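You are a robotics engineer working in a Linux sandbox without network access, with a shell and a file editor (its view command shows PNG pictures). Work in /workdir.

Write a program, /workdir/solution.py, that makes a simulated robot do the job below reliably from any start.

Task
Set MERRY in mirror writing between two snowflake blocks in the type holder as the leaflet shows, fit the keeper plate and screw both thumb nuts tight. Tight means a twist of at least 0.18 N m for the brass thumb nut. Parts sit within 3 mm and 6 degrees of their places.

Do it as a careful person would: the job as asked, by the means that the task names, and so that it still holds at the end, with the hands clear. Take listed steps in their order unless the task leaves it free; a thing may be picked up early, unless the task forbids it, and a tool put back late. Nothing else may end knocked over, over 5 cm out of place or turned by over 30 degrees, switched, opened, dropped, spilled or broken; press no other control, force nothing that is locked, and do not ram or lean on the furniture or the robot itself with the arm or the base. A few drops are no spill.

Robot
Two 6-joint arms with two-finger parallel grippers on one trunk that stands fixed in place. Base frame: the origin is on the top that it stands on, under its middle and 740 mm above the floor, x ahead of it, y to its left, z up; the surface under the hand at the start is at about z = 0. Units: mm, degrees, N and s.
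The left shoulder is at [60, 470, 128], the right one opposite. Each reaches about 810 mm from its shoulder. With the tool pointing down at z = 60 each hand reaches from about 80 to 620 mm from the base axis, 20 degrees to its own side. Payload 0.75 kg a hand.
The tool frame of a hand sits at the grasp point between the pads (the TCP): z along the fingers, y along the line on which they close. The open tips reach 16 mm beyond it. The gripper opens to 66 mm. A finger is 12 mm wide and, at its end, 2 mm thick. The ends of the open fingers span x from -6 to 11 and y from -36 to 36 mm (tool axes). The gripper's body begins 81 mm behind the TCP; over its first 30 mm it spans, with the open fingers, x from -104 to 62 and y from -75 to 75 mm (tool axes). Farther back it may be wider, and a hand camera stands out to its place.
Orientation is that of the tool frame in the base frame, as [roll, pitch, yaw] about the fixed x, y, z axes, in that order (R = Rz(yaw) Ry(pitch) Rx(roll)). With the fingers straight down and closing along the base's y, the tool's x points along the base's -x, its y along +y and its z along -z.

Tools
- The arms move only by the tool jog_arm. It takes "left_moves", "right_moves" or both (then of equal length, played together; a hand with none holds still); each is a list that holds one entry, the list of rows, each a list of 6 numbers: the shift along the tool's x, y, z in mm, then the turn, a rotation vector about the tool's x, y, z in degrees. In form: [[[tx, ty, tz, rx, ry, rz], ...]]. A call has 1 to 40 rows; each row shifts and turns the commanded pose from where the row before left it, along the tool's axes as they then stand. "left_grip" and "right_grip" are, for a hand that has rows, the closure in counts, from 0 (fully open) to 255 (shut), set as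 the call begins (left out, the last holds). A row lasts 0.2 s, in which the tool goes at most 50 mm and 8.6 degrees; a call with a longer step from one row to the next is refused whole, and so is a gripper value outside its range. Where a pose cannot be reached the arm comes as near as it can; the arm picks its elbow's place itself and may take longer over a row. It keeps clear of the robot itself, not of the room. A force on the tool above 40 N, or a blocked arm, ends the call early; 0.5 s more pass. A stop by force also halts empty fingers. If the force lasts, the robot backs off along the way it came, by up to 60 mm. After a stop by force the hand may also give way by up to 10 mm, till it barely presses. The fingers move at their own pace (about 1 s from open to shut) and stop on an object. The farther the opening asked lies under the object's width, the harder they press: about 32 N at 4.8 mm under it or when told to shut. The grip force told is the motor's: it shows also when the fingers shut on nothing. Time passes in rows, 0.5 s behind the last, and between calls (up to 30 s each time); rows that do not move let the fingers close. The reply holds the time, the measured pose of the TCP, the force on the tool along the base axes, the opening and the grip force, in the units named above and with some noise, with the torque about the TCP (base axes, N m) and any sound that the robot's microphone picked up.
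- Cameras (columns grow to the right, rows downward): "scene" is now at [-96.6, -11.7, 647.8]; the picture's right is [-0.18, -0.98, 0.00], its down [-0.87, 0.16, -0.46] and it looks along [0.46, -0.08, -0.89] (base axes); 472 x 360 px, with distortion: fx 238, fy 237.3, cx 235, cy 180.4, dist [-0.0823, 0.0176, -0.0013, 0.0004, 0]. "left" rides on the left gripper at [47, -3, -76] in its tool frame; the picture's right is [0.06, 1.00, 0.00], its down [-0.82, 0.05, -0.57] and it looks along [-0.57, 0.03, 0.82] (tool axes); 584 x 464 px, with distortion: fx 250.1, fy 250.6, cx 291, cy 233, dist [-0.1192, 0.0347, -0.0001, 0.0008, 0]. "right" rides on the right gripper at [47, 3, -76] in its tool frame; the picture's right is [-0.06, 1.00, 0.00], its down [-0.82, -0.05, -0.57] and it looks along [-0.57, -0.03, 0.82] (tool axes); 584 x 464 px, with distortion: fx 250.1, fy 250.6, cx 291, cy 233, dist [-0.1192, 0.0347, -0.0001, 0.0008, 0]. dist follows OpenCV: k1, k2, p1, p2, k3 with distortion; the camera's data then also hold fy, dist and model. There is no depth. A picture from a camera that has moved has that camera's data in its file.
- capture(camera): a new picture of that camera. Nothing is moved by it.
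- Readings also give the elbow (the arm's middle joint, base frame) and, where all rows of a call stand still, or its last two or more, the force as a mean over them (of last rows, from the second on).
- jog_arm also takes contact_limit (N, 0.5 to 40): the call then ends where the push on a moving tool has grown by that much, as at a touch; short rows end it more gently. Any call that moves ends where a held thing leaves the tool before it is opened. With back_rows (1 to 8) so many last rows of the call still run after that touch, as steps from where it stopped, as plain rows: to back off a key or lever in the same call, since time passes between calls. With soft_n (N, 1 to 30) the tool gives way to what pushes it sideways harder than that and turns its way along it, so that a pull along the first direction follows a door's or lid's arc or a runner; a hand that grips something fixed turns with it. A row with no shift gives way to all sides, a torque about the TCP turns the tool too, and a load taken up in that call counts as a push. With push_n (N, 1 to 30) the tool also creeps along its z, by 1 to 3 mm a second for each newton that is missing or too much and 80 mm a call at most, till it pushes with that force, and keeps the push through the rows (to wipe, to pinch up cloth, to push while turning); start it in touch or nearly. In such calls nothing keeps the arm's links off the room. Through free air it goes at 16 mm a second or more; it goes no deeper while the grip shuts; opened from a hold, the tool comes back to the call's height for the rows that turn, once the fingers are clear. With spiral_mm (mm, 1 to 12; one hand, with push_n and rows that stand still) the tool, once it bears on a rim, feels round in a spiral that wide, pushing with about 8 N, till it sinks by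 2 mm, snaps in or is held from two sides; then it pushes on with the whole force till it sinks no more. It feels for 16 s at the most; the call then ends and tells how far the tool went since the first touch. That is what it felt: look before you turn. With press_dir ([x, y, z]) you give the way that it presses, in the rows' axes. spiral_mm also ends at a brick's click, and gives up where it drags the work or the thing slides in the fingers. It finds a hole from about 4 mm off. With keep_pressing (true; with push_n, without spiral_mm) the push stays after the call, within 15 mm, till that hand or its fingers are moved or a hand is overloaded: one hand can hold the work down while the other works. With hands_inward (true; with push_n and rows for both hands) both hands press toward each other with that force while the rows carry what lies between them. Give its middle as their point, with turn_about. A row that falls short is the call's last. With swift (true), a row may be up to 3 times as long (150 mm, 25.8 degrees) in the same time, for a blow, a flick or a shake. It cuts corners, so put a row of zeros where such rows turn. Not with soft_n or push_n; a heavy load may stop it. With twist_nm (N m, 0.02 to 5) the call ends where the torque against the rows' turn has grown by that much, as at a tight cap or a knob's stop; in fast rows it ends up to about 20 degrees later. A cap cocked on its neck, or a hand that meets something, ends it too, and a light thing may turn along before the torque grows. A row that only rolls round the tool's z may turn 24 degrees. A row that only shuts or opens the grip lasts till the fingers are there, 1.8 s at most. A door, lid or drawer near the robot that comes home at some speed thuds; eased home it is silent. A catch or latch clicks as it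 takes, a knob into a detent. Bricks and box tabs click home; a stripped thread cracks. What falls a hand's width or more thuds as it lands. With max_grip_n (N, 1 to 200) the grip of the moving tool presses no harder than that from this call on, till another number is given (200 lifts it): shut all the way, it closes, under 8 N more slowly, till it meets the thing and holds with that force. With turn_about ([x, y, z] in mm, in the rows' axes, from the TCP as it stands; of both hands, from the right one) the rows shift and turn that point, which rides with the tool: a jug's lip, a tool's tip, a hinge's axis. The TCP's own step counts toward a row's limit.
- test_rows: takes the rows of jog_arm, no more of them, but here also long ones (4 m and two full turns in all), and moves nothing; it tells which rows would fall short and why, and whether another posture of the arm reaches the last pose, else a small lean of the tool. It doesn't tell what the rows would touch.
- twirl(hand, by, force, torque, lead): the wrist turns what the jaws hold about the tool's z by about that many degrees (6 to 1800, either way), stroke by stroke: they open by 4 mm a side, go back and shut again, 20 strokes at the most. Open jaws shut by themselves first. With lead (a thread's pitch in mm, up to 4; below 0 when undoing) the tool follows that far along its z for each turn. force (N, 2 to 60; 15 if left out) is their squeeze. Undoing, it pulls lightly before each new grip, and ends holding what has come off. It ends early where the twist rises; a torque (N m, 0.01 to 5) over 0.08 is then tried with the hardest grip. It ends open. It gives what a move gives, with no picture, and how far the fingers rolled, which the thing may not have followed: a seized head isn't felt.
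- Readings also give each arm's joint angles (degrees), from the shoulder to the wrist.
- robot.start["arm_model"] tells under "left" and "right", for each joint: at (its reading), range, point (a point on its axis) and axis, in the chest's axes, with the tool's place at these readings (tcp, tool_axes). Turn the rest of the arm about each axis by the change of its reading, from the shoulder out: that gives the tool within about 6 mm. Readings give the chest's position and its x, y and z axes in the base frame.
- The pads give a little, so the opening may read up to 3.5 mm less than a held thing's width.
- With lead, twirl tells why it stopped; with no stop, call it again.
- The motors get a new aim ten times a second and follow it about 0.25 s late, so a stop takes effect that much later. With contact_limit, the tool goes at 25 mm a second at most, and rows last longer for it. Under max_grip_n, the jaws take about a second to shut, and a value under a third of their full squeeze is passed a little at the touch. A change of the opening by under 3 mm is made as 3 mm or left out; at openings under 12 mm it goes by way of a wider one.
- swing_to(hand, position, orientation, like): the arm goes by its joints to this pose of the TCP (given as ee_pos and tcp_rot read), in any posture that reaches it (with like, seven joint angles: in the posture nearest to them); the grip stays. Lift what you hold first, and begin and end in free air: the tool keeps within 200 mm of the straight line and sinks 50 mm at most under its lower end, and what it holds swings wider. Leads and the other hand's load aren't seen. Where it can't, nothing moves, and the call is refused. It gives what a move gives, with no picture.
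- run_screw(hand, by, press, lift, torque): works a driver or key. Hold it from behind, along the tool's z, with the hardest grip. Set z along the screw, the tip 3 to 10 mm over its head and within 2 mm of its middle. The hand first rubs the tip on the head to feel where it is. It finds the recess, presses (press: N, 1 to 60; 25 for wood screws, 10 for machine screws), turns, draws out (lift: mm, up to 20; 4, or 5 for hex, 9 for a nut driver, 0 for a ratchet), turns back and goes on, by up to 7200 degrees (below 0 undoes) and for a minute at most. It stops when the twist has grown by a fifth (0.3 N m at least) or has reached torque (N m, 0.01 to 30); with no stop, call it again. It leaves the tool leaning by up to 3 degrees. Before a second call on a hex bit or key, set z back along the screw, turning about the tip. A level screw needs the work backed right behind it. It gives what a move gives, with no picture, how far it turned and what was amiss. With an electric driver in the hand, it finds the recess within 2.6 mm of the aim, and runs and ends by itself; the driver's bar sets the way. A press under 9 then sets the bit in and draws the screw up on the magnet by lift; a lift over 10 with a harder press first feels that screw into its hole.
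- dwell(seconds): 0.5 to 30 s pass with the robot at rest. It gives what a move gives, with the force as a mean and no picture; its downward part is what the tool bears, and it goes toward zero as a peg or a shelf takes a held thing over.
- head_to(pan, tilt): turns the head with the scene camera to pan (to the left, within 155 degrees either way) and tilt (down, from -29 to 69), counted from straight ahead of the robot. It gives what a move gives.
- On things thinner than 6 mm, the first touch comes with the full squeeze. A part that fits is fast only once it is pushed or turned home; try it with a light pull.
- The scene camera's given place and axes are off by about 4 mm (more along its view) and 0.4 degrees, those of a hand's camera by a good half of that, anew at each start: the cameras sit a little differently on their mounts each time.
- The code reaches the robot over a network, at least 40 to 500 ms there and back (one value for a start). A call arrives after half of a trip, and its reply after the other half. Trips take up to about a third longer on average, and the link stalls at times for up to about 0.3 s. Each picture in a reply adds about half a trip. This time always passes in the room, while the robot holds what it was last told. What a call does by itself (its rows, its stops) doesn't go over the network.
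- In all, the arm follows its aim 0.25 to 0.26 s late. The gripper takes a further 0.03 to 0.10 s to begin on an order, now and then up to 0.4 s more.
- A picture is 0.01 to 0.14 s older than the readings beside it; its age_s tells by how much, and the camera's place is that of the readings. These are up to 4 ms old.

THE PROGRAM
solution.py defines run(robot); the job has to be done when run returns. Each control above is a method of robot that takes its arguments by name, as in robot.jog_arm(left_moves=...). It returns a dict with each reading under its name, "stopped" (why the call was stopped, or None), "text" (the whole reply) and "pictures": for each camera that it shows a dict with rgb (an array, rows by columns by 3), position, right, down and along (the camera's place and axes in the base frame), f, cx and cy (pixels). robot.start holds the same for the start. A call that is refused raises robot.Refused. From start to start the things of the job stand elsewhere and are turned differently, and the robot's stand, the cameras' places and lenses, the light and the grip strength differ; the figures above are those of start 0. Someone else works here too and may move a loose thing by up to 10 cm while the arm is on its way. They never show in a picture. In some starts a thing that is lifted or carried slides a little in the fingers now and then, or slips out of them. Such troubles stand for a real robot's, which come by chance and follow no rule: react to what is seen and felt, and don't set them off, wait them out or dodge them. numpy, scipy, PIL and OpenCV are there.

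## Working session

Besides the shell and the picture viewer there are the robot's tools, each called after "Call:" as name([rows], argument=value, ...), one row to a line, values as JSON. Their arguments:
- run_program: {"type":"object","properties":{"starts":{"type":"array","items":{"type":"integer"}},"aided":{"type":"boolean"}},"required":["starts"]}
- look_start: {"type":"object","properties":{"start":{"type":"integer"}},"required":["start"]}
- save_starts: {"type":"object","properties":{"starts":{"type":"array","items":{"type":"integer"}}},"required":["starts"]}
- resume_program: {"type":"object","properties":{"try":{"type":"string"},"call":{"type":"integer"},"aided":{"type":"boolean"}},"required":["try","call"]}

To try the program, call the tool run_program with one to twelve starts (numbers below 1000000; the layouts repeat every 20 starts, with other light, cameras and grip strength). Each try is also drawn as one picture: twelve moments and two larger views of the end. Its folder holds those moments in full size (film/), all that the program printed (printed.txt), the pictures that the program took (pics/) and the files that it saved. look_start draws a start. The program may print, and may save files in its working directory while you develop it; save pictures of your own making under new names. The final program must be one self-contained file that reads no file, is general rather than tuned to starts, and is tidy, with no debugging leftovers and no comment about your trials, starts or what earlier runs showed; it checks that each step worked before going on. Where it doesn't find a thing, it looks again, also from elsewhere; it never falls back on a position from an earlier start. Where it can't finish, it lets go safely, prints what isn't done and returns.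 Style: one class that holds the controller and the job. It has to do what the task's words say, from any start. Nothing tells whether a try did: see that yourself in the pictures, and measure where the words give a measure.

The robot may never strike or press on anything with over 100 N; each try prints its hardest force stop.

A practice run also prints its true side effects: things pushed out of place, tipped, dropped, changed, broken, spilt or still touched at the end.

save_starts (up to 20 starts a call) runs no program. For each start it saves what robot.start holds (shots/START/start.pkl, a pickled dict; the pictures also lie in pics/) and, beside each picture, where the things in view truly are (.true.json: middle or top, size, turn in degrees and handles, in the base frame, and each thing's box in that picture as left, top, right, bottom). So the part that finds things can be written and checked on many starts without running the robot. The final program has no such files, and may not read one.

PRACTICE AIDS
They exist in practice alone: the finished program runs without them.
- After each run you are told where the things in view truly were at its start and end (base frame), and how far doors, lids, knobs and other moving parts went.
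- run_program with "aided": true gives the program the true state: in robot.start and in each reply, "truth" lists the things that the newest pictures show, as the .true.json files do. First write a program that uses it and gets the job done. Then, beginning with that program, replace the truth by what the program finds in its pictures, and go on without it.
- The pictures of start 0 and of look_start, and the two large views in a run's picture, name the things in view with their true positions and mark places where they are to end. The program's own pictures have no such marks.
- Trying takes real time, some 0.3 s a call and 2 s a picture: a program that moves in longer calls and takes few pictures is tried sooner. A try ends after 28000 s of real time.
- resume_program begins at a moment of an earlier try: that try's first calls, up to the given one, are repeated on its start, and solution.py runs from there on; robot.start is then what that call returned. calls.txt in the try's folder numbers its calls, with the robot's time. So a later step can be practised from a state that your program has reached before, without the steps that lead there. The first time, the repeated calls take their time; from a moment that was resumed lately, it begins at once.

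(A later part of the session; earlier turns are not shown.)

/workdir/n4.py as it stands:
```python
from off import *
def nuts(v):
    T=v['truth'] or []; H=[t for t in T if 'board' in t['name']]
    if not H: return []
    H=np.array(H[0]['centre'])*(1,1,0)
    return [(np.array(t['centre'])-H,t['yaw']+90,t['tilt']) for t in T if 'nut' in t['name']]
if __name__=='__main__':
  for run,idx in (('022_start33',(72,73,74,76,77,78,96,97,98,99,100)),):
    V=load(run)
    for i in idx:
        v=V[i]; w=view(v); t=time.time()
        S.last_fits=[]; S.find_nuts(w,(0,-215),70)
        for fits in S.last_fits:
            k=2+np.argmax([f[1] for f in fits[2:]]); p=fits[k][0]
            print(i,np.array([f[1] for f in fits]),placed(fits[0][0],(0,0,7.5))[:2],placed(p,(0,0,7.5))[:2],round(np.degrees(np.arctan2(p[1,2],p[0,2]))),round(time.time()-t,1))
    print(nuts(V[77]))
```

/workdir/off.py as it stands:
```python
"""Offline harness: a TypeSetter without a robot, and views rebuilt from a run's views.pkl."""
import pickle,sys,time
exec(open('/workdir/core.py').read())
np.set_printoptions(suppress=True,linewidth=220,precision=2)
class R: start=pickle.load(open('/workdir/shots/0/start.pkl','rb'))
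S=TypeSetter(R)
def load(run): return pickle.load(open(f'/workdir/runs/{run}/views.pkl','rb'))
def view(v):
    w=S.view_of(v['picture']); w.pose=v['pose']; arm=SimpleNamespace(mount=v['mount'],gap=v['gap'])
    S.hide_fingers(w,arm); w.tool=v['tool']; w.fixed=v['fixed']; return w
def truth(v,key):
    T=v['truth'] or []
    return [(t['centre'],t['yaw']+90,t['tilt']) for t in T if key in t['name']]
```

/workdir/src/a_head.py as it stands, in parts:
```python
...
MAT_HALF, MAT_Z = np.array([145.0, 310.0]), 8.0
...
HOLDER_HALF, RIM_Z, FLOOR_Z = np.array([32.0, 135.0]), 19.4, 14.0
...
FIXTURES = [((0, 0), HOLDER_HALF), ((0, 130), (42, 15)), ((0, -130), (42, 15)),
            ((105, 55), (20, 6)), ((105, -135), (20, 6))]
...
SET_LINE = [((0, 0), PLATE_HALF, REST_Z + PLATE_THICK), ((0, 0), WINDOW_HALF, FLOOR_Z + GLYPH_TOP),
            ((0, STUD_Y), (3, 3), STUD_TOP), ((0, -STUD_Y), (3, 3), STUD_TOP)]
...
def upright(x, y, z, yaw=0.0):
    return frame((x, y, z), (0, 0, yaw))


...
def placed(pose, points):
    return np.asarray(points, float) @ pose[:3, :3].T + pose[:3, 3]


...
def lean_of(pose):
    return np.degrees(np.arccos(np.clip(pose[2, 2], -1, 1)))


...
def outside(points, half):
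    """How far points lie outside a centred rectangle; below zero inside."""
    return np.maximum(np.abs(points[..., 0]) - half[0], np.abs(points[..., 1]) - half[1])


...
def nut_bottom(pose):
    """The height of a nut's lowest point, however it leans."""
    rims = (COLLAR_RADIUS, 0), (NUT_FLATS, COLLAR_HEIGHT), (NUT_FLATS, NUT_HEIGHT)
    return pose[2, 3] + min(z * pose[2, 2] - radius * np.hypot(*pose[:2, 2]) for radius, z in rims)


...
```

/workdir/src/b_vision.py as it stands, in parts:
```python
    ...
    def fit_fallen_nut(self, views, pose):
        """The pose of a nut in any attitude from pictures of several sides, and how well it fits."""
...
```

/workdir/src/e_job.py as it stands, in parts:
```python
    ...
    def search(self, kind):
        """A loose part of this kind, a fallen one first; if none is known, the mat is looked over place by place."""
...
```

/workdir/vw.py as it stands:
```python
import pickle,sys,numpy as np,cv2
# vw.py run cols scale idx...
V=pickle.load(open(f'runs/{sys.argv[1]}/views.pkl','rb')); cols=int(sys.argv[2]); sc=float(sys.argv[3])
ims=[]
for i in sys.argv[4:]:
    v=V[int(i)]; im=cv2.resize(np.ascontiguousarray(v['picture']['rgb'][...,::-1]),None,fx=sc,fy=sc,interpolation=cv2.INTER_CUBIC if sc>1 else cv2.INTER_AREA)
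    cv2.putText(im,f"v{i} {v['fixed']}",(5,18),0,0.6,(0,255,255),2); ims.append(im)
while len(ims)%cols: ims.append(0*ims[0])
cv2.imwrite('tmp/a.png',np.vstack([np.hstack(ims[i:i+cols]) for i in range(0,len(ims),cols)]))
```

Call:
run_program(starts=[30,31,33,27], aided=true)

```text
start 30: the program ran to its end; ended at 1766 s after 999 calls; force stops 0; side effects: none; picture: runs/024_start30/film.png
truly, at the start (base frame, mm): snowflake type block middle [288.0, 148.0, 20.0], turned -90.0 degrees; letter m type block middle [164.0, 200.0, 20.0], turned -90.0 degrees; letter e type block middle [342.0, 212.0, 20.0], turned 127.0 degrees; letter r type block middle [164.0, 96.0, 20.0], turned -90.0 degrees; letter r type block middle [350.0, 148.0, 20.0], turned -90.0 degrees; letter y type block middle [226.0, 200.0, 20.0], turned -90.0 degrees; snowflake type block middle [164.0, 148.0, 20.0], turned -90.0 degrees; keeper plate middle [355.0, -100.0, 23.0], turned -90.0 degrees; brass thumb nut middle [280.0, -275.0, 16.0], turned -90.0 degrees; brass thumb nut middle [210.0, -275.0, 16.0], turned -90.0 degrees; leaflet middle [526.0, -99.0, 133.0], turned -86.0 degrees; letter n type block middle [288.0, 200.0, 20.0], turned -90.0 degrees; iron type holder middle [250.0, -60.0, 26.0], turned -90.0 degrees; type project board middle [250.0, -60.0, 10.0], turned -90.0 degrees; letter l type block middle [226.0, 148.0, 20.0], turned -90.0 degrees
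truly, at the end (base frame, mm): snowflake type block middle [249.0, -125.0, 25.0], turned -90.0 degrees; letter m type block middle [249.0, -104.0, 25.0], turned -90.0 degrees; letter e type block middle [249.0, -82.0, 25.0], turned -90.0 degrees; letter r type block middle [250.0, -38.0, 25.0], turned -90.0 degrees; letter r type block middle [250.0, -60.0, 25.0], turned -90.0 degrees; letter y type block middle [250.0, -16.0, 25.0], turned -90.0 degrees; snowflake type block middle [250.0, 6.0, 25.0], turned -90.0 degrees; keeper plate middle [250.0, -59.0, 22.0], turned -90.0 degrees; brass thumb nut middle [249.0, -171.0, 32.0], turned 123.0 degrees; brass thumb nut middle [249.0, 53.0, 32.0], turned -48.0 degrees; letter n type block middle [288.0, 200.0, 20.0], turned -90.0 degrees; tin middle [125.0, -655.0, 12.0], turned -90.0 degrees; letter l type block middle [226.0, 148.0, 20.0], turned -90.0 degrees; snowman middle [30.0, -650.0, 31.0], turned -90.0 degrees; leaflet middle [526.0, -99.0, 133.0], turned -86.0 degrees; iron type holder middle [249.0, -59.0, 26.0], turned -90.0 degrees
Trouble: test drop
Trouble: test drop
Trouble: test drop
Trouble: the thumb nut is no longer where it was seen
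Trouble: test drop
Trouble: there is no room to grip the fallen thumb nut
Trouble: test drop
Trouble: test drop
Done.

start 31: the program ran to its end; ended at 1335 s after 796 calls; force stops 0; side effects: none; picture: runs/024_start31/film.png
truly, at the start (base frame, mm): snowflake type block middle [338.0, 148.0, 20.0], turned -90.0 degrees; letter m type block middle [214.0, 200.0, 20.0], turned -90.0 degrees; letter e type block middle [410.0, 212.0, 20.0], turned 147.0 degrees; letter r type block middle [214.0, 96.0, 20.0], turned -90.0 degrees; letter r type block middle [400.0, 148.0, 20.0], turned -90.0 degrees; letter y type block middle [276.0, 200.0, 20.0], turned -90.0 degrees; snowflake type block middle [214.0, 148.0, 20.0], turned -90.0 degrees; keeper plate middle [405.0, -100.0, 23.0], turned -90.0 degrees; brass thumb nut middle [330.0, -275.0, 16.0], turned -90.0 degrees; brass thumb nut middle [260.0, -275.0, 16.0], turned -90.0 degrees; iron type holder middle [300.0, -60.0, 26.0], turned -90.0 degrees; type project board middle [300.0, -60.0, 10.0], turned -90.0 degrees; letter n type block middle [338.0, 200.0, 20.0], turned -90.0 degrees; letter l type block middle [276.0, 148.0, 20.0], turned -90.0 degrees; leaflet middle [563.0, -3.0, 133.0], turned -88.0 degrees
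truly, at the end (base frame, mm): snowflake type block middle [299.0, -127.0, 25.0], turned -90.0 degrees; letter m type block middle [299.0, -105.0, 26.0], turned -90.0 degrees; letter e type block middle [299.0, -84.0, 26.0], turned -90.0 degrees; letter r type block middle [299.0, -40.0, 26.0], turned -90.0 degrees; letter r type block middle [299.0, -62.0, 26.0], turned -90.0 degrees; letter y type block middle [299.0, -18.0, 26.0], turned -90.0 degrees; snowflake type block middle [299.0, 4.0, 26.0], turned -89.0 degrees; keeper plate middle [299.0, -61.0, 22.0], turned -90.0 degrees; brass thumb nut middle [299.0, -173.0, 32.0], turned -57.0 degrees; brass thumb nut middle [258.0, -25.0, 20.0], turned 32.0 degrees; iron type holder middle [299.0, -61.0, 26.0], turned -90.0 degrees; type project board middle [300.0, -60.0, 10.0], turned -90.0 degrees; letter l type block middle [276.0, 148.0, 20.0], turned -90.0 degrees; letter n type block middle [338.0, 200.0, 20.0], turned -90.0 degrees; leaflet middle [563.0, -3.0, 133.0], turned -88.0 degrees; tin middle [175.0, -655.0, 12.0], turned -90.0 degrees
Trouble: test drop
Trouble: test drop
Trouble: test drop
Trouble: test drop
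Trouble: there is no room to grip the fallen thumb nut
Trouble: test drop

start 33: the program ran to its end; ended at 2032 s after 1080 calls; force stops 0; side effects: none; picture: runs/024_start33/film.png
truly, at the start (base frame, mm): snowflake type block middle [288.0, 148.0, 20.0], turned -90.0 degrees; letter m type block middle [164.0, 200.0, 20.0], turned -90.0 degrees; letter e type block middle [337.0, 209.0, 20.0], turned -30.0 degrees; letter r type block middle [164.0, 96.0, 20.0], turned -90.0 degrees; letter r type block middle [350.0, 148.0, 20.0], turned -90.0 degrees; letter y type block middle [226.0, 200.0, 20.0], turned -90.0 degrees; snowflake type block middle [164.0, 148.0, 20.0], turned -90.0 degrees; keeper plate middle [355.0, -100.0, 23.0], turned -90.0 degrees; brass thumb nut middle [280.0, -275.0, 16.0], turned -90.0 degrees; brass thumb nut middle [210.0, -275.0, 16.0], turned -90.0 degrees; letter n type block middle [288.0, 200.0, 20.0], turned -90.0 degrees; iron type holder middle [250.0, -60.0, 26.0], turned -90.0 degrees; type project board middle [250.0, -60.0, 10.0], turned -90.0 degrees; letter l type block middle [226.0, 148.0, 20.0], turned -90.0 degrees; leaflet middle [523.0, -135.0, 133.0], turned -93.0 degrees
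truly, at the end (base frame, mm): snowflake type block middle [249.0, -128.0, 25.0], turned -90.0 degrees; letter m type block middle [248.0, -106.0, 26.0], turned -90.0 degrees; letter e type block middle [248.0, -84.0, 26.0], turned -90.0 degrees; letter r type block middle [249.0, -41.0, 26.0], turned -90.0 degrees; letter r type block middle [248.0, -62.0, 26.0], turned -90.0 degrees; letter y type block middle [248.0, -19.0, 26.0], turned -90.0 degrees; snowflake type block middle [248.0, 5.0, 26.0], turned -90.0 degrees; keeper plate middle [248.0, -61.0, 22.0], turned -90.0 degrees; brass thumb nut middle [248.0, -173.0, 32.0], turned 30.0 degrees; brass thumb nut middle [296.0, 34.0, 16.0], turned -74.0 degrees; letter n type block middle [287.0, 199.0, 20.0], turned -90.0 degrees; tin middle [125.0, -655.0, 12.0], turned -90.0 degrees; letter l type block middle [225.0, 147.0, 20.0], turned -90.0 degrees; snowman middle [30.0, -650.0, 31.0], turned -90.0 degrees; leaflet middle [523.0, -135.0, 133.0], turned -93.0 degrees; iron type holder middle [249.0, -61.0, 26.0], turned -90.0 degrees
Trouble: test drop
Trouble: test drop
Trouble: test drop
Trouble: the thumb nut is no longer where it was seen
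Trouble: test drop
Trouble: there is no room to grip the thumb nut
Trouble: there is no room to grip the fallen thumb nut
Trouble: there is no room to grip the fallen thumb nut
Trouble: there is no room to grip the fallen thumb nut
Trouble: there is no room to grip the fallen thumb nut
Trouble: there is no room to grip the fallen thumb nut
Trouble: there is no room to grip the fallen thumb nut
Trouble: there is no room to grip the fallen thumb nut
Trouble: there is no room to grip the fallen thumb nut
Trouble: there is no room to grip the fallen thumb nut
Trouble: there is no room to grip the fallen thumb nut
Not done: tightening the left thumb nut

start 27: the program ran to its end; ended at 1828 s after 986 calls; force stops 0; side effects: none; picture: runs/024_start27/film.png
truly, at the start (base frame, mm): snowflake type block middle [288.0, 148.0, 20.0], turned -90.0 degrees; letter m type block middle [164.0, 200.0, 20.0], turned -90.0 degrees; letter e type block middle [350.0, 200.0, 20.0], turned -90.0 degrees; letter r type block middle [164.0, 96.0, 20.0], turned -90.0 degrees; letter r type block middle [350.0, 148.0, 20.0], turned -90.0 degrees; letter y type block middle [226.0, 200.0, 20.0], turned -90.0 degrees; snowflake type block middle [164.0, 148.0, 20.0], turned -90.0 degrees; keeper plate middle [355.0, -100.0, 23.0], turned -90.0 degrees; brass thumb nut middle [280.0, -275.0, 16.0], turned -90.0 degrees; brass thumb nut middle [210.0, -275.0, 16.0], turned -90.0 degrees; leaflet middle [525.0, -75.0, 133.0], turned -87.0 degrees; iron type holder middle [250.0, -60.0, 26.0], turned -90.0 degrees; type project board middle [250.0, -60.0, 10.0], turned -90.0 degrees; letter n type block middle [288.0, 200.0, 20.0], turned -90.0 degrees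; letter l type block middle [226.0, 148.0, 20.0], turned -90.0 degrees
truly, at the end (base frame, mm): snowflake type block middle [249.0, -127.0, 25.0], turned -90.0 degrees; letter m type block middle [249.0, -106.0, 26.0], turned -90.0 degrees; letter e type block middle [249.0, -84.0, 26.0], turned -90.0 degrees; letter r type block middle [249.0, -40.0, 26.0], turned -90.0 degrees; letter r type block middle [249.0, -62.0, 26.0], turned -90.0 degrees; letter y type block middle [249.0, -18.0, 26.0], turned -90.0 degrees; snowflake type block middle [249.0, 5.0, 26.0], turned -91.0 degrees; keeper plate middle [249.0, -61.0, 22.0], turned -90.0 degrees; brass thumb nut middle [249.0, -173.0, 32.0], turned -56.0 degrees; brass thumb nut middle [207.0, 33.0, 18.0], turned -69.0 degrees; letter n type block middle [288.0, 200.0, 20.0], turned -90.0 degrees; tin middle [125.0, -655.0, 12.0], turned -90.0 degrees; letter l type block middle [226.0, 148.0, 20.0], turned -90.0 degrees; snowman middle [30.0, -650.0, 31.0], turned -90.0 degrees; iron type holder middle [249.0, -61.0, 26.0], turned -90.0 degrees; type project board middle [250.0, -60.0, 10.0], turned -90.0 degrees
Trouble: test drop
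Trouble: test drop
Trouble: test drop
Trouble: test drop
Trouble: test drop
Trouble: the thumb nut is no longer where it was seen
Trouble: test drop
Trouble: there is no room to grip the thumb nut
Trouble: there is no room to grip the thumb nut
Trouble: there is no room to grip the thumb nut
Trouble: there is no room to grip the thumb nut
Trouble: there is no room to grip the thumb nut
Trouble: there is no room to grip the thumb nut
Trouble: there is no room to grip the thumb nut
Trouble: there is no room to grip the thumb nut
Not done: tightening the left thumb nut
```

```bash
cd /workdir; for s in 30 31 33 27; do echo == $s; sed -n '/\] plate 0.[89]/,$p' runs/024_start$s/out.txt | grep -E 'TEST|examine|truth|turn |TROUBLE|shift|grip fallen|Trace|Error|File' | grep -v 'test drop' | cut -c1-170 | head -${N:-34}; done
```

```text
== 30
[301 v74] TEST DROP at 9.99 -28.48 30.00
[324 v79] TEST DROP at 27.73 -102.18 0.00
[344 v84] examine 3 0.97 [  62.9 -101.4   16.6] 179.74 9.04
[344 v84]    truth [([71.0, -104.0, 13.0], 202, 180), ([-32.0, -216.0, 13.0], 0, 0)]
[344 v84] turn right 145.00 101.99 [  27.5 -192.    23.9] 180.00
[354 v87] grip fallen thumb nut 25.10 True 0.92 [ 0.2 -0.1  1.1 -0.3  0.   0. ]
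[374 v91] examine 3 0.98 [  28.5 -198.4   20.4] 88.23 7.18
[374 v91]    truth [([36.0, -199.0, 19.0], 270, 90), ([-32.0, -216.0, 14.0], 0, 0)]
[374 v91] turn right 145.00 10.23 [  24.7 -197.5    9.4] -88.06
[384 v94] grip fallen thumb nut 25.10 True 0.79 [ 0.1 -0.2  0.5  0.2 -0.4  0.4]
[406 v98] TEST DROP at -45.38 -141.68 -40.00
[508 v119] shift thumb nut right [ -40. -215.    8.    0.    0.    0.] [-70. -30.]
[531 v124] TROUBLE the thumb nut is no longer where it was seen
[550 v129] shift thumb nut right [-104.  -121.8    8.     0.     0.     0. ] [-90. -30.]
[580 v136] TEST DROP at -28.12 50.33 0.00
[601 v141] examine 3 0.89 [-41.6  56.3  21.5] 88.50 8.36
[601 v141]    truth [([8.0, -113.0, 30.0], 213, 0), ([-32.0, 55.0, 19.0], 0, 90)]
[601 v141] TROUBLE there is no room to grip the fallen thumb nut
[642 v153] examine 3 0.89 [-41.6  56.4  21.5] 88.27 8.37
[642 v153]    truth [([8.0, -113.0, 30.0], 213, 0), ([-32.0, 55.0, 19.0], 0, 90)]
[642 v153] turn left 180.00 88.27 [-82.5  60.   20.9] 2.92
[651 v156] grip fallen thumb nut 25.10 True 0.99 [ 0.7 -0.4  1.6  0.2  0.4 -0. ]
[671 v160] examine 3 0.97 [-82.5  52.5  20.6] 87.76 7.37
[671 v160]    truth [([8.0, -113.0, 30.0], 213, 0), ([-74.0, 52.0, 19.0], 91, 90)]
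[671 v160] turn right 155.00 19.76 [-85.8  -8.3  10.7] -83.80
[681 v163] grip fallen thumb nut 25.10 True 0.96 [ 0.4 -0.7 -0.  -0.1  0.1  0.1]
[704 v167] TEST DROP at 24.25 108.48 0.00
[725 v172] examine 3 0.94 [ 64.7 106.3  16.6] 179.25 8.90
[725 v172]    truth [([8.0, -113.0, 30.0], 213, 0), ([74.0, 106.0, 14.0], 108, 180)]
[725 v172] turn left 145.00 101.92 [-76.9  49.9  23.9] 180.00
[736 v175] grip fallen thumb nut 25.10 True 0.93 [ 0.5 -0.6 -0.1 -0.2  0.2 -0.3]
[757 v179] examine 3 0.98 [-82.   53.8  20.4] 90.66 7.26
[757 v179]    truth [([8.0, -113.0, 30.0], 213, 0), ([-73.0, 53.0, 19.0], 181, 90)]
[757 v179] turn left 180.00 90.66 [-92.5  50.   21.3] -89.79
== 31
[315 v74] TEST DROP at -16.01 -97.85 -40.00
[335 v79] examine 3 0.94 [ -17.6 -111.2   33.5] 0.67 25.88
[335 v79]    truth [([-13.0, -111.0, 32.0], 5, 0), ([-36.0, -215.0, 16.0], 0, 0)]
[335 v79] turn right 180.00 0.67 [-82.5 -59.9   8.1] -153.34
[344 v82] grip fallen thumb nut 25.10 True 0.91 [-0.7 -0.6  2.  -0.   0.   0.1]
[367 v86] TEST DROP at 22.95 -58.88 0.00
[387 v91] examine 3 0.86 [ 58.1 -58.4  15.8] 177.65 7.77
[387 v91]    truth [([62.0, -58.0, 16.0], -71, 180), ([-36.0, -215.0, 16.0], 0, 0)]
[387 v91] turn right 145.00 104.12 [-82.7 -54.1  24.4] 180.00
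[397 v94] grip fallen thumb nut 25.10 True 0.94 [-0.2  0.3  0.7  0.2 -0.1 -0.1]
[417 v98] examine 3 0.97 [-85.6 -60.9  20.3] 86.96 7.13
[417 v98]    truth [([-81.0, -61.0, 21.0], 90, 90), ([-35.0, -215.0, 16.0], 0, 0)]
[417 v98] turn right 155.00 18.96 [-85.7 -56.8  10.6] -93.25
[427 v101] grip fallen thumb nut 25.10 True 0.95 [ 2.3 -0.7  0.4 -0.1 -0.1 -0.2]
[449 v105] TEST DROP at -21.52 -124.21 0.00
[469 v110] examine 3 0.96 [ -54.2 -146.4   14.2] 0.87 6.56
[469 v110]    truth [([-50.0, -147.0, 19.0], 232, 166), ([-35.0, -215.0, 16.0], 0, 0)]
[469 v110] turn right 180.00 0.87 [-110.  -142.3    8.1] -148.38
[478 v113] grip fallen thumb nut 25.10 True 0.95 [-0.6  0.1  0.1 -0.2 -0.2 -0.1]
[499 v117] examine 3 0.96 [-109.3 -141.3   16.8] 179.60 9.26
[499 v117]    truth [([-104.0, -141.0, 16.0], -67, 180), ([-35.0, -215.0, 16.0], 0, 0)]
[499 v117] turn right 145.00 101.98 [-109.9 -137.    23.9] 100.00
[509 v120] grip fallen thumb nut 26.00 True 0.91 [0.2 0.3 0.8 0.1 0.2 0.2]
[529 v124] examine 3 0.98 [-107.3 -142.7   20.5] 88.75 7.33
[529 v124]    truth [([-103.0, -143.0, 21.0], 87, 90), ([-35.0, -216.0, 16.0], 0, 0)]
[529 v124] turn right 145.00 10.75 [-112.1 -140.4    9.5] -94.68
[539 v127] grip fallen thumb nut 25.10 True 0.81 [ 0.1 -0.4 -0.2  0.3 -0.1  0.5]
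[647 v148] shift thumb nut right [ -39.9 -215.1    8.     0.     0.     0. ] [-100.  -30.]
[679 v155] TEST DROP at -7.01 84.72 0.00
[700 v160] examine 3 0.93 [-10.7  84.   38.2] 132.04 23.47
[700 v160]    truth [([4.0, -113.0, 32.0], 33, 0), ([-6.0, 85.0, 34.0], -1, 17)]
[700 v160] TROUBLE there is no room to grip the fallen thumb nut
[741 v172] examine 3 0.93 [-10.   85.5  34.4] 9.31 25.68
[741 v172]    truth [([3.0, -114.0, 32.0], 33, 0), ([-6.0, 84.0, 34.0], -1, 17)]
== 33
[301 v76] TEST DROP at -8.68 -128.11 0.00
[321 v81] examine 3 0.96 [   1.2 -168.3   16.4] 179.58 8.81
[321 v81]    truth [([1.0, -168.0, 15.0], 226, 180), ([-39.0, -215.0, 15.0], 0, 0)]
[321 v81] turn right 145.00 102.40 [  27.5 -192.    24. ] -100.00
[332 v84] grip fallen thumb nut 26.50 True 0.65 [-0.2  2.   0.9  0.  -0.2  0. ]
[354 v88] TEST DROP at -29.01 -53.60 30.00
[374 v93] examine 3 0.97 [-75.6 -45.   16.5] 179.50 8.92
[374 v93]    truth [([-77.0, -45.0, 16.0], 53, 180), ([-39.0, -214.0, 16.0], 0, 0)]
[374 v93] turn right 145.00 102.50 [-82.5 -27.   24. ] 0.00
[385 v96] grip fallen thumb nut 26.70 True 0.88 [ 0.6  1.1  0.9  0.1 -0.2 -0. ]
[405 v100] examine 3 0.97 [-79.3 -34.   20.8] 87.72 7.60
[405 v100]    truth [([-81.0, -34.0, 21.0], 267, 90), ([-39.0, -214.0, 16.0], 0, 0)]
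[405 v100] turn right 155.00 19.72 [-85.8 -35.8  10.7] -96.95
[415 v103] grip fallen thumb nut 25.10 True 0.96 [-0.4  1.   0.4  0.1  0.3  0.2]
[437 v107] TEST DROP at -37.00 -47.11 0.00
[457 v112] examine 3 0.97 [-64.5 -46.4  16.8] 178.98 9.05
[457 v112]    truth [([-64.0, -46.0, 16.0], 23, 180), ([-39.0, -214.0, 16.0], 0, 0)]
[457 v112] turn right 145.00 101.38 [-82.4 -54.3  23.8] -160.00
[467 v115] grip fallen thumb nut 26.90 True 0.92 [ 0.2  0.5  0.1  0.2 -0.  -0.3]
[481 v117] TROUBLE the thumb nut is no longer where it was seen
[495 v121] examine 3 0.98 [-79.1 -57.5  20.6] 88.85 7.46
[495 v121]    truth [([-79.0, -57.0, 21.0], 89, 90), ([-38.0, -214.0, 16.0], 0, 0)]
[495 v121] turn right 155.00 20.85 [-85.9 -63.4  10.8] -89.44
[505 v124] grip fallen thumb nut 25.10 True 0.97 [ 1.1 -0.3  0.5 -0.1  0.  -0.1]
[627 v149] shift thumb nut right [ -40.  -215.1    8.     0.     0.     0. ] [-70. -30.]
[658 v156] TEST DROP at 10.76 74.42 -40.00
[668 v158] TROUBLE there is no room to grip the thumb nut
[710 v170] examine 3 0.84 [46.3 93.9 17.8] 176.10 9.39
[710 v170]    truth [([-1.0, -111.0, 32.0], 120, 0), ([45.0, 97.0, 16.0], 16, 180)]
[710 v170] TROUBLE there is no room to grip the fallen thumb nut
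[751 v182] examine 3 0.87 [46.4 93.9 17.8] 175.61 9.27
[751 v182]    truth [([-0.0, -110.0, 32.0], 120, 0), ([45.0, 97.0, 16.0], 16, 180)]
[751 v182] TROUBLE there is no room to grip the fallen thumb nut
[792 v194] examine 3 0.87 [46.4 93.9 17.9] 175.73 9.40
== 27
[281 v70] TEST DROP at -23.66 -180.70 -40.00
[304 v75] TEST DROP at -43.19 -95.06 30.00
[325 v80] examine 3 0.96 [-81.9 -84.1  16.6] 179.27 8.94
[325 v80]    truth [([-85.0, -84.0, 15.0], -21, 180), ([-42.0, -218.0, 15.0], -7, 0)]
[325 v80] turn right 145.00 102.07 [-82.6 -54.4  23.9] 180.00
[335 v83] grip fallen thumb nut 25.10 True 0.91 [-0.2  1.1  1.2  0.   0.1  0.1]
[355 v87] examine 3 0.97 [-81.3 -60.2  20.3] 88.27 7.16
[355 v87]    truth [([-85.0, -61.0, 21.0], 90, 90), ([-42.0, -219.0, 16.0], -7, 0)]
[355 v87] turn right 155.00 20.27 [-85.8 -63.3  10.8] -92.58
[365 v90] grip fallen thumb nut 25.00 True 0.96 [ 0.2 -0.8  0.6 -0.  -0.1  0.3]
[387 v94] TEST DROP at -35.71 -31.16 0.00
[407 v99] examine 3 0.97 [-67.6 -31.3  16.7] 179.80 9.16
[407 v99]    truth [([-71.0, -32.0, 16.0], 112, 180), ([-42.0, -219.0, 16.0], -7, 0)]
[407 v99] turn right 145.00 102.20 [-82.5 -27.   24. ] -160.00
[417 v102] grip fallen thumb nut 26.90 True 0.92 [-0.  -0.3  0.8 -0.3 -0.  -0.2]
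[438 v106] examine 3 0.96 [-80.8 -32.8  20.7] 87.47 7.52
[438 v106]    truth [([-84.0, -34.0, 21.0], 267, 90), ([-42.0, -219.0, 16.0], -7, 0)]
[438 v106] turn right 155.00 19.47 [-85.7 -35.7  10.7] -97.26
[448 v109] grip fallen thumb nut 25.10 True 0.96 [ 0.5 -0.6  0.  -0.1 -0.   0.5]
[555 v130] shift thumb nut right [ -39.4 -217.4    8.     0.     0.     0. ] [-70. -30.]
[587 v137] TEST DROP at -42.43 53.81 30.00
[630 v148] TEST DROP at 24.38 61.05 0.00
[647 v152] TROUBLE the thumb nut is no longer where it was seen
[663 v156] examine 3 0.99 [57.4 62.6 16. ] 179.71 8.44
[663 v156]    truth [([-4.0, -114.0, 32.0], 34, 0), ([54.0, 61.0, 16.0], 112, 180)]
[663 v156] turn left 145.00 101.76 [-77.   50.   23.9] 180.00
[674 v159] grip fallen thumb nut 25.10 True 0.92 [-0.6 -0.7  0.4 -0.2  0.3 -0.3]
[695 v163] examine 3 0.97 [-83.   52.   20.4] 92.34 6.98
[695 v163]    truth [([-4.0, -114.0, 32.0], 34, 0), ([-87.0, 50.0, 21.0], 180, 90)]
[695 v163] turn left 180.00 92.34 [-92.5  50.   21.7] -89.44
[704 v166] grip fallen thumb nut 14.60 True 0.98 [-0.1 -0.   1.1 -0.1  0.1  0. ]
[724 v170] examine 3 0.98 [-83.1  49.   20.4] 91.60 7.07
[724 v170]    truth [([-4.0, -114.0, 31.0], 34, 0), ([-86.0, 48.0, 20.0], 1, 90)]
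[724 v170] turn left 155.00 23.60 [-113.7  136.2   11.2] 1.62
```

```bash
cd /workdir && tail -32 runs/024_start31/out.txt | cut -c1-170; for s in 30 27; do echo == $s; sed -n '/\] plate 0.[89]/,$p' runs/024_start$s/out.txt | grep -E 'TEST|examine|truth|turn |TROUBLE|shift|grip fallen|Trace|Error|File' | grep -v 'test drop' | cut -c1-170 | tail -n +35 | head -14; done; grep -h '!!' runs/024*/out.txt | cut -c1-200 | sed 's/^[^!]*//' | sort | uniq -c | sort -rn | head
```

```text
  File "solution.py", line 1512, in run
    dev.run()
    ~~~~~~~^^
  File "solution.py", line 1439, in run
    while left and self.persist(steps[left[0]]):
                   ~~~~~~~~~~~~^^^^^^^^^^^^^^^^
  File "solution.py", line 1426, in persist
    step()
    ~~~~^^
  File "solution.py", line 1437, in <lambda>
    "tightening the left thumb nut": lambda: self.fit_nut(self.left)}
                                             ~~~~~~~~~~~~^^^^^^^^^^^
  File "solution.py", line 1556, in fit_nut
    return TypeSetter.fit_nut(self, arm)
           ~~~~~~~~~~~~~~~~~~^^^^^^^^^^^
  File "solution.py", line 1411, in fit_nut
    self.fetch(arm, NUT, upright(0, y, REST_Z + PLATE_THICK))
    ~~~~~~~~~~^^^^^^^^^^^^^^^^^^^^^^^^^^^^^^^^^^^^^^^^^^^^^^^
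  File "solution.py", line 1206, in fetch
    self.turn_up(part)
    ~~~~~~~~~~~~^^^^^^
  File "solution.py", line 1194, in turn_up
    arm, grip, back = self.plan_turn(nut)
                      ~~~~~~~~~~~~~~^^^^^
  File "solution.py", line 1183, in plan_turn
    back = spot @ self.grip_at(arm.side * 90 + turn, tilt, 0) @ np.linalg.inv(grip)
                  ~~~~~~~~~~~~^^^^^^^^^^^^^^^^^^^^^^^^^^^^^^^
  File "solution.py", line 1002, in grip_at
    lowest, pad = placed(grip, [(TIP_X[tilt < 0], 0, TIP_Z), (np.mean(TIP_X), 0, TIP_Z - 6 - max(-height, 0) / 2)])
                                 ~~~~~^^^^^^^^^^
TypeError: tuple indices must be integers or slices, not numpy.bool

== 30
[766 v182] grip fallen thumb nut 14.40 True 0.98 [ 0.5 -2.   1.9 -0.3 -0.1  0.2]
[786 v186] examine 3 0.98 [-81.4  49.2  20.6] 90.80 7.36
[786 v186]    truth [([8.0, -113.0, 30.0], 213, 0), ([-73.0, 48.0, 19.0], 0, 90)]
[786 v186] turn left 145.00 12.80 [-112.3  162.3    9.8] 0.32
[795 v189] grip fallen thumb nut 25.10 True 0.94 [ 1.   0.4  1.1  0.3 -0.1 -0.2]
[818 v193] TEST DROP at -22.06 97.10 0.00
[840 v198] examine 3 0.94 [-22.2  95.5  37.4] 134.35 22.78
[840 v198]    truth [([8.0, -113.0, 30.0], 213, 0), ([-11.0, 96.0, 31.0], 23, 0)]
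[840 v198] turn left 145.00 56.35 [-116.6  166.6   16.1] 70.86
[849 v201] grip fallen thumb nut 27.00 True 0.85 [-2.2  0.2  1.1  0.1  0.6 -0.5]
[869 v205] examine 3 0.97 [-119.2  152.9   20.5] 89.76 7.43
[869 v205]    truth [([8.0, -113.0, 30.0], 213, 0), ([-110.0, 152.0, 19.0], -46, 90)]
[869 v205] turn left 145.00 11.76 [-112.2  162.2    9.6] 132.57
[879 v208] grip fallen thumb nut 25.10 True 0.96 [-0.4  0.1 -0.2 -0.2 -0.1  0.3]
== 27
[733 v173] grip fallen thumb nut 25.00 True 0.95 [ 0.2 -0.8  1.   0.  -0.1 -0.2]
[756 v177] TEST DROP at -42.88 92.60 0.00
[767 v179] TROUBLE there is no room to grip the thumb nut
[799 v188] TROUBLE there is no room to grip the thumb nut
[830 v197] TROUBLE there is no room to grip the thumb nut
[861 v206] TROUBLE there is no room to grip the thumb nut
[892 v215] TROUBLE there is no room to grip the thumb nut
[923 v224] TROUBLE there is no room to grip the thumb nut
[954 v233] TROUBLE there is no room to grip the thumb nut
[985 v242] TROUBLE there is no room to grip the thumb nut
```

```bash
cd /workdir && cat > n7.py <<'E'
import sys,glob,re
from n4 import *
def support(xy):
    tops=[MAT_Z]+[RIM_Z for m,h in FIXTURES if outside(xy-m,h)<0]+[t for m,h,t in SET_LINE[:2] if outside(xy-m,h)<0]
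    return max(tops)
out=[]
for d in sorted(sum([glob.glob(f'runs/{r}_start*') for r in sys.argv[1:]],[])):
    V=load(d[5:]); seen=[]
    for l in open(d+'/out.txt'):
        m=re.search(r'v(\d+)\] examine 3 \S+ \[(.*?)\]',l)
        if not m: continue
        i=int(m.group(1)); c=np.array(m.group(2).split(),float)
        if any(np.linalg.norm(c-s)<0.5 for s in seen): continue
        seen.append(c)
        T=min(nuts(V[i]) or nuts(V[i-1]) or [(c,0,-1)],key=lambda t:np.linalg.norm(t[0]-c))
        if min(outside(c[:2]-m,h) for m,h in FIXTURES)>20: continue
        p,sc=S.fit_fallen_nut([view(V[k]) for k in (i-2,i-1,i)],upright(c[0]+3,c[1]-3,MAT_Z))
        print(d[5:],i,'truth',T[0].round(),T[2],'->',placed(p,(0,0,7.5)).round(),round(lean_of(p)))
        F=sorted(S.last_fits,key=lambda f:-f[1]); k=[]
        for f in F:
            key=(round(lean_of(f[0])),round(float(nut_bottom(f[0]))),round(float(f[1]),2))
            if not any(abs(key[0]-q[0])<8 for q in k): k.append(key)
        print('      ',k[:7],flush=True)
E
python3 n7.py 024; python3 vw.py 024_start30 3 0.8 196 197 198
```

```text
024_start30 141 truth [-41.  56.  21.] 90 -> [-42.  56.  22.] 88
       [(88, 8, 0.89), (80, 8, 0.89), (115, 7, 0.86), (174, 15, 0.77), (4, 10, 0.77), (126, 8, 0.77), (56, 9, 0.76)]
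024_start30 198 truth [-21.  97.  33.] 0 -> [-22.  95.  37.] 134
       [(180, 31, 0.96), (0, 26, 0.95), (134, 23, 0.94), (44, 23, 0.92), (113, 22, 0.88), (35, 24, 0.87), (69, 23, 0.87)]
024_start31 79 truth [ -17. -111.   32.] 0 -> [ -18. -111.   34.] 1
       [(179, 31, 0.94), (1, 26, 0.94), (134, 23, 0.92), (44, 23, 0.91), (151, 25, 0.89), (28, 25, 0.89), (114, 21, 0.85)]
024_start31 110 truth [ -55. -147.   19.] 166 -> [ -54. -146.   14.] 3
       [(3, 6, 0.96), (179, 11, 0.96), (139, 4, 0.94), (26, 5, 0.93), (39, 4, 0.93), (149, 6, 0.93), (60, 3, 0.8)]
024_start31 160 truth [-10.  85.  34.] 17 -> [-11.  84.  38.] 133
       [(173, 30, 0.94), (8, 26, 0.93), (133, 24, 0.93), (148, 26, 0.91), (43, 24, 0.91), (33, 25, 0.9), (116, 22, 0.86)]
024_start31 172 truth [-10.  85.  34.] 17 -> [-11.  84.  38.] 132
       [(8, 26, 0.93), (172, 30, 0.93), (132, 24, 0.92), (43, 25, 0.91), (148, 26, 0.9), (115, 22, 0.86), (66, 24, 0.86)]
024_start31 184 truth [-42.  35.  20.] 51 -> [-42.  36.  19.] 56
       [(56, 6, 0.95), (128, 5, 0.91), (6, 8, 0.84), (174, 13, 0.84), (150, 9, 0.81), (35, 7, 0.8), (48, 7, 0.79)]
024_start33 170 truth [47. 95. 16.] 180 -> [46. 94. 18.] 175
       [(148, 4, 0.85), (175, 9, 0.84), (5, 5, 0.84), (122, 1, 0.84), (50, 3, 0.83), (32, 3, 0.79), (134, 2, 0.79)]
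```

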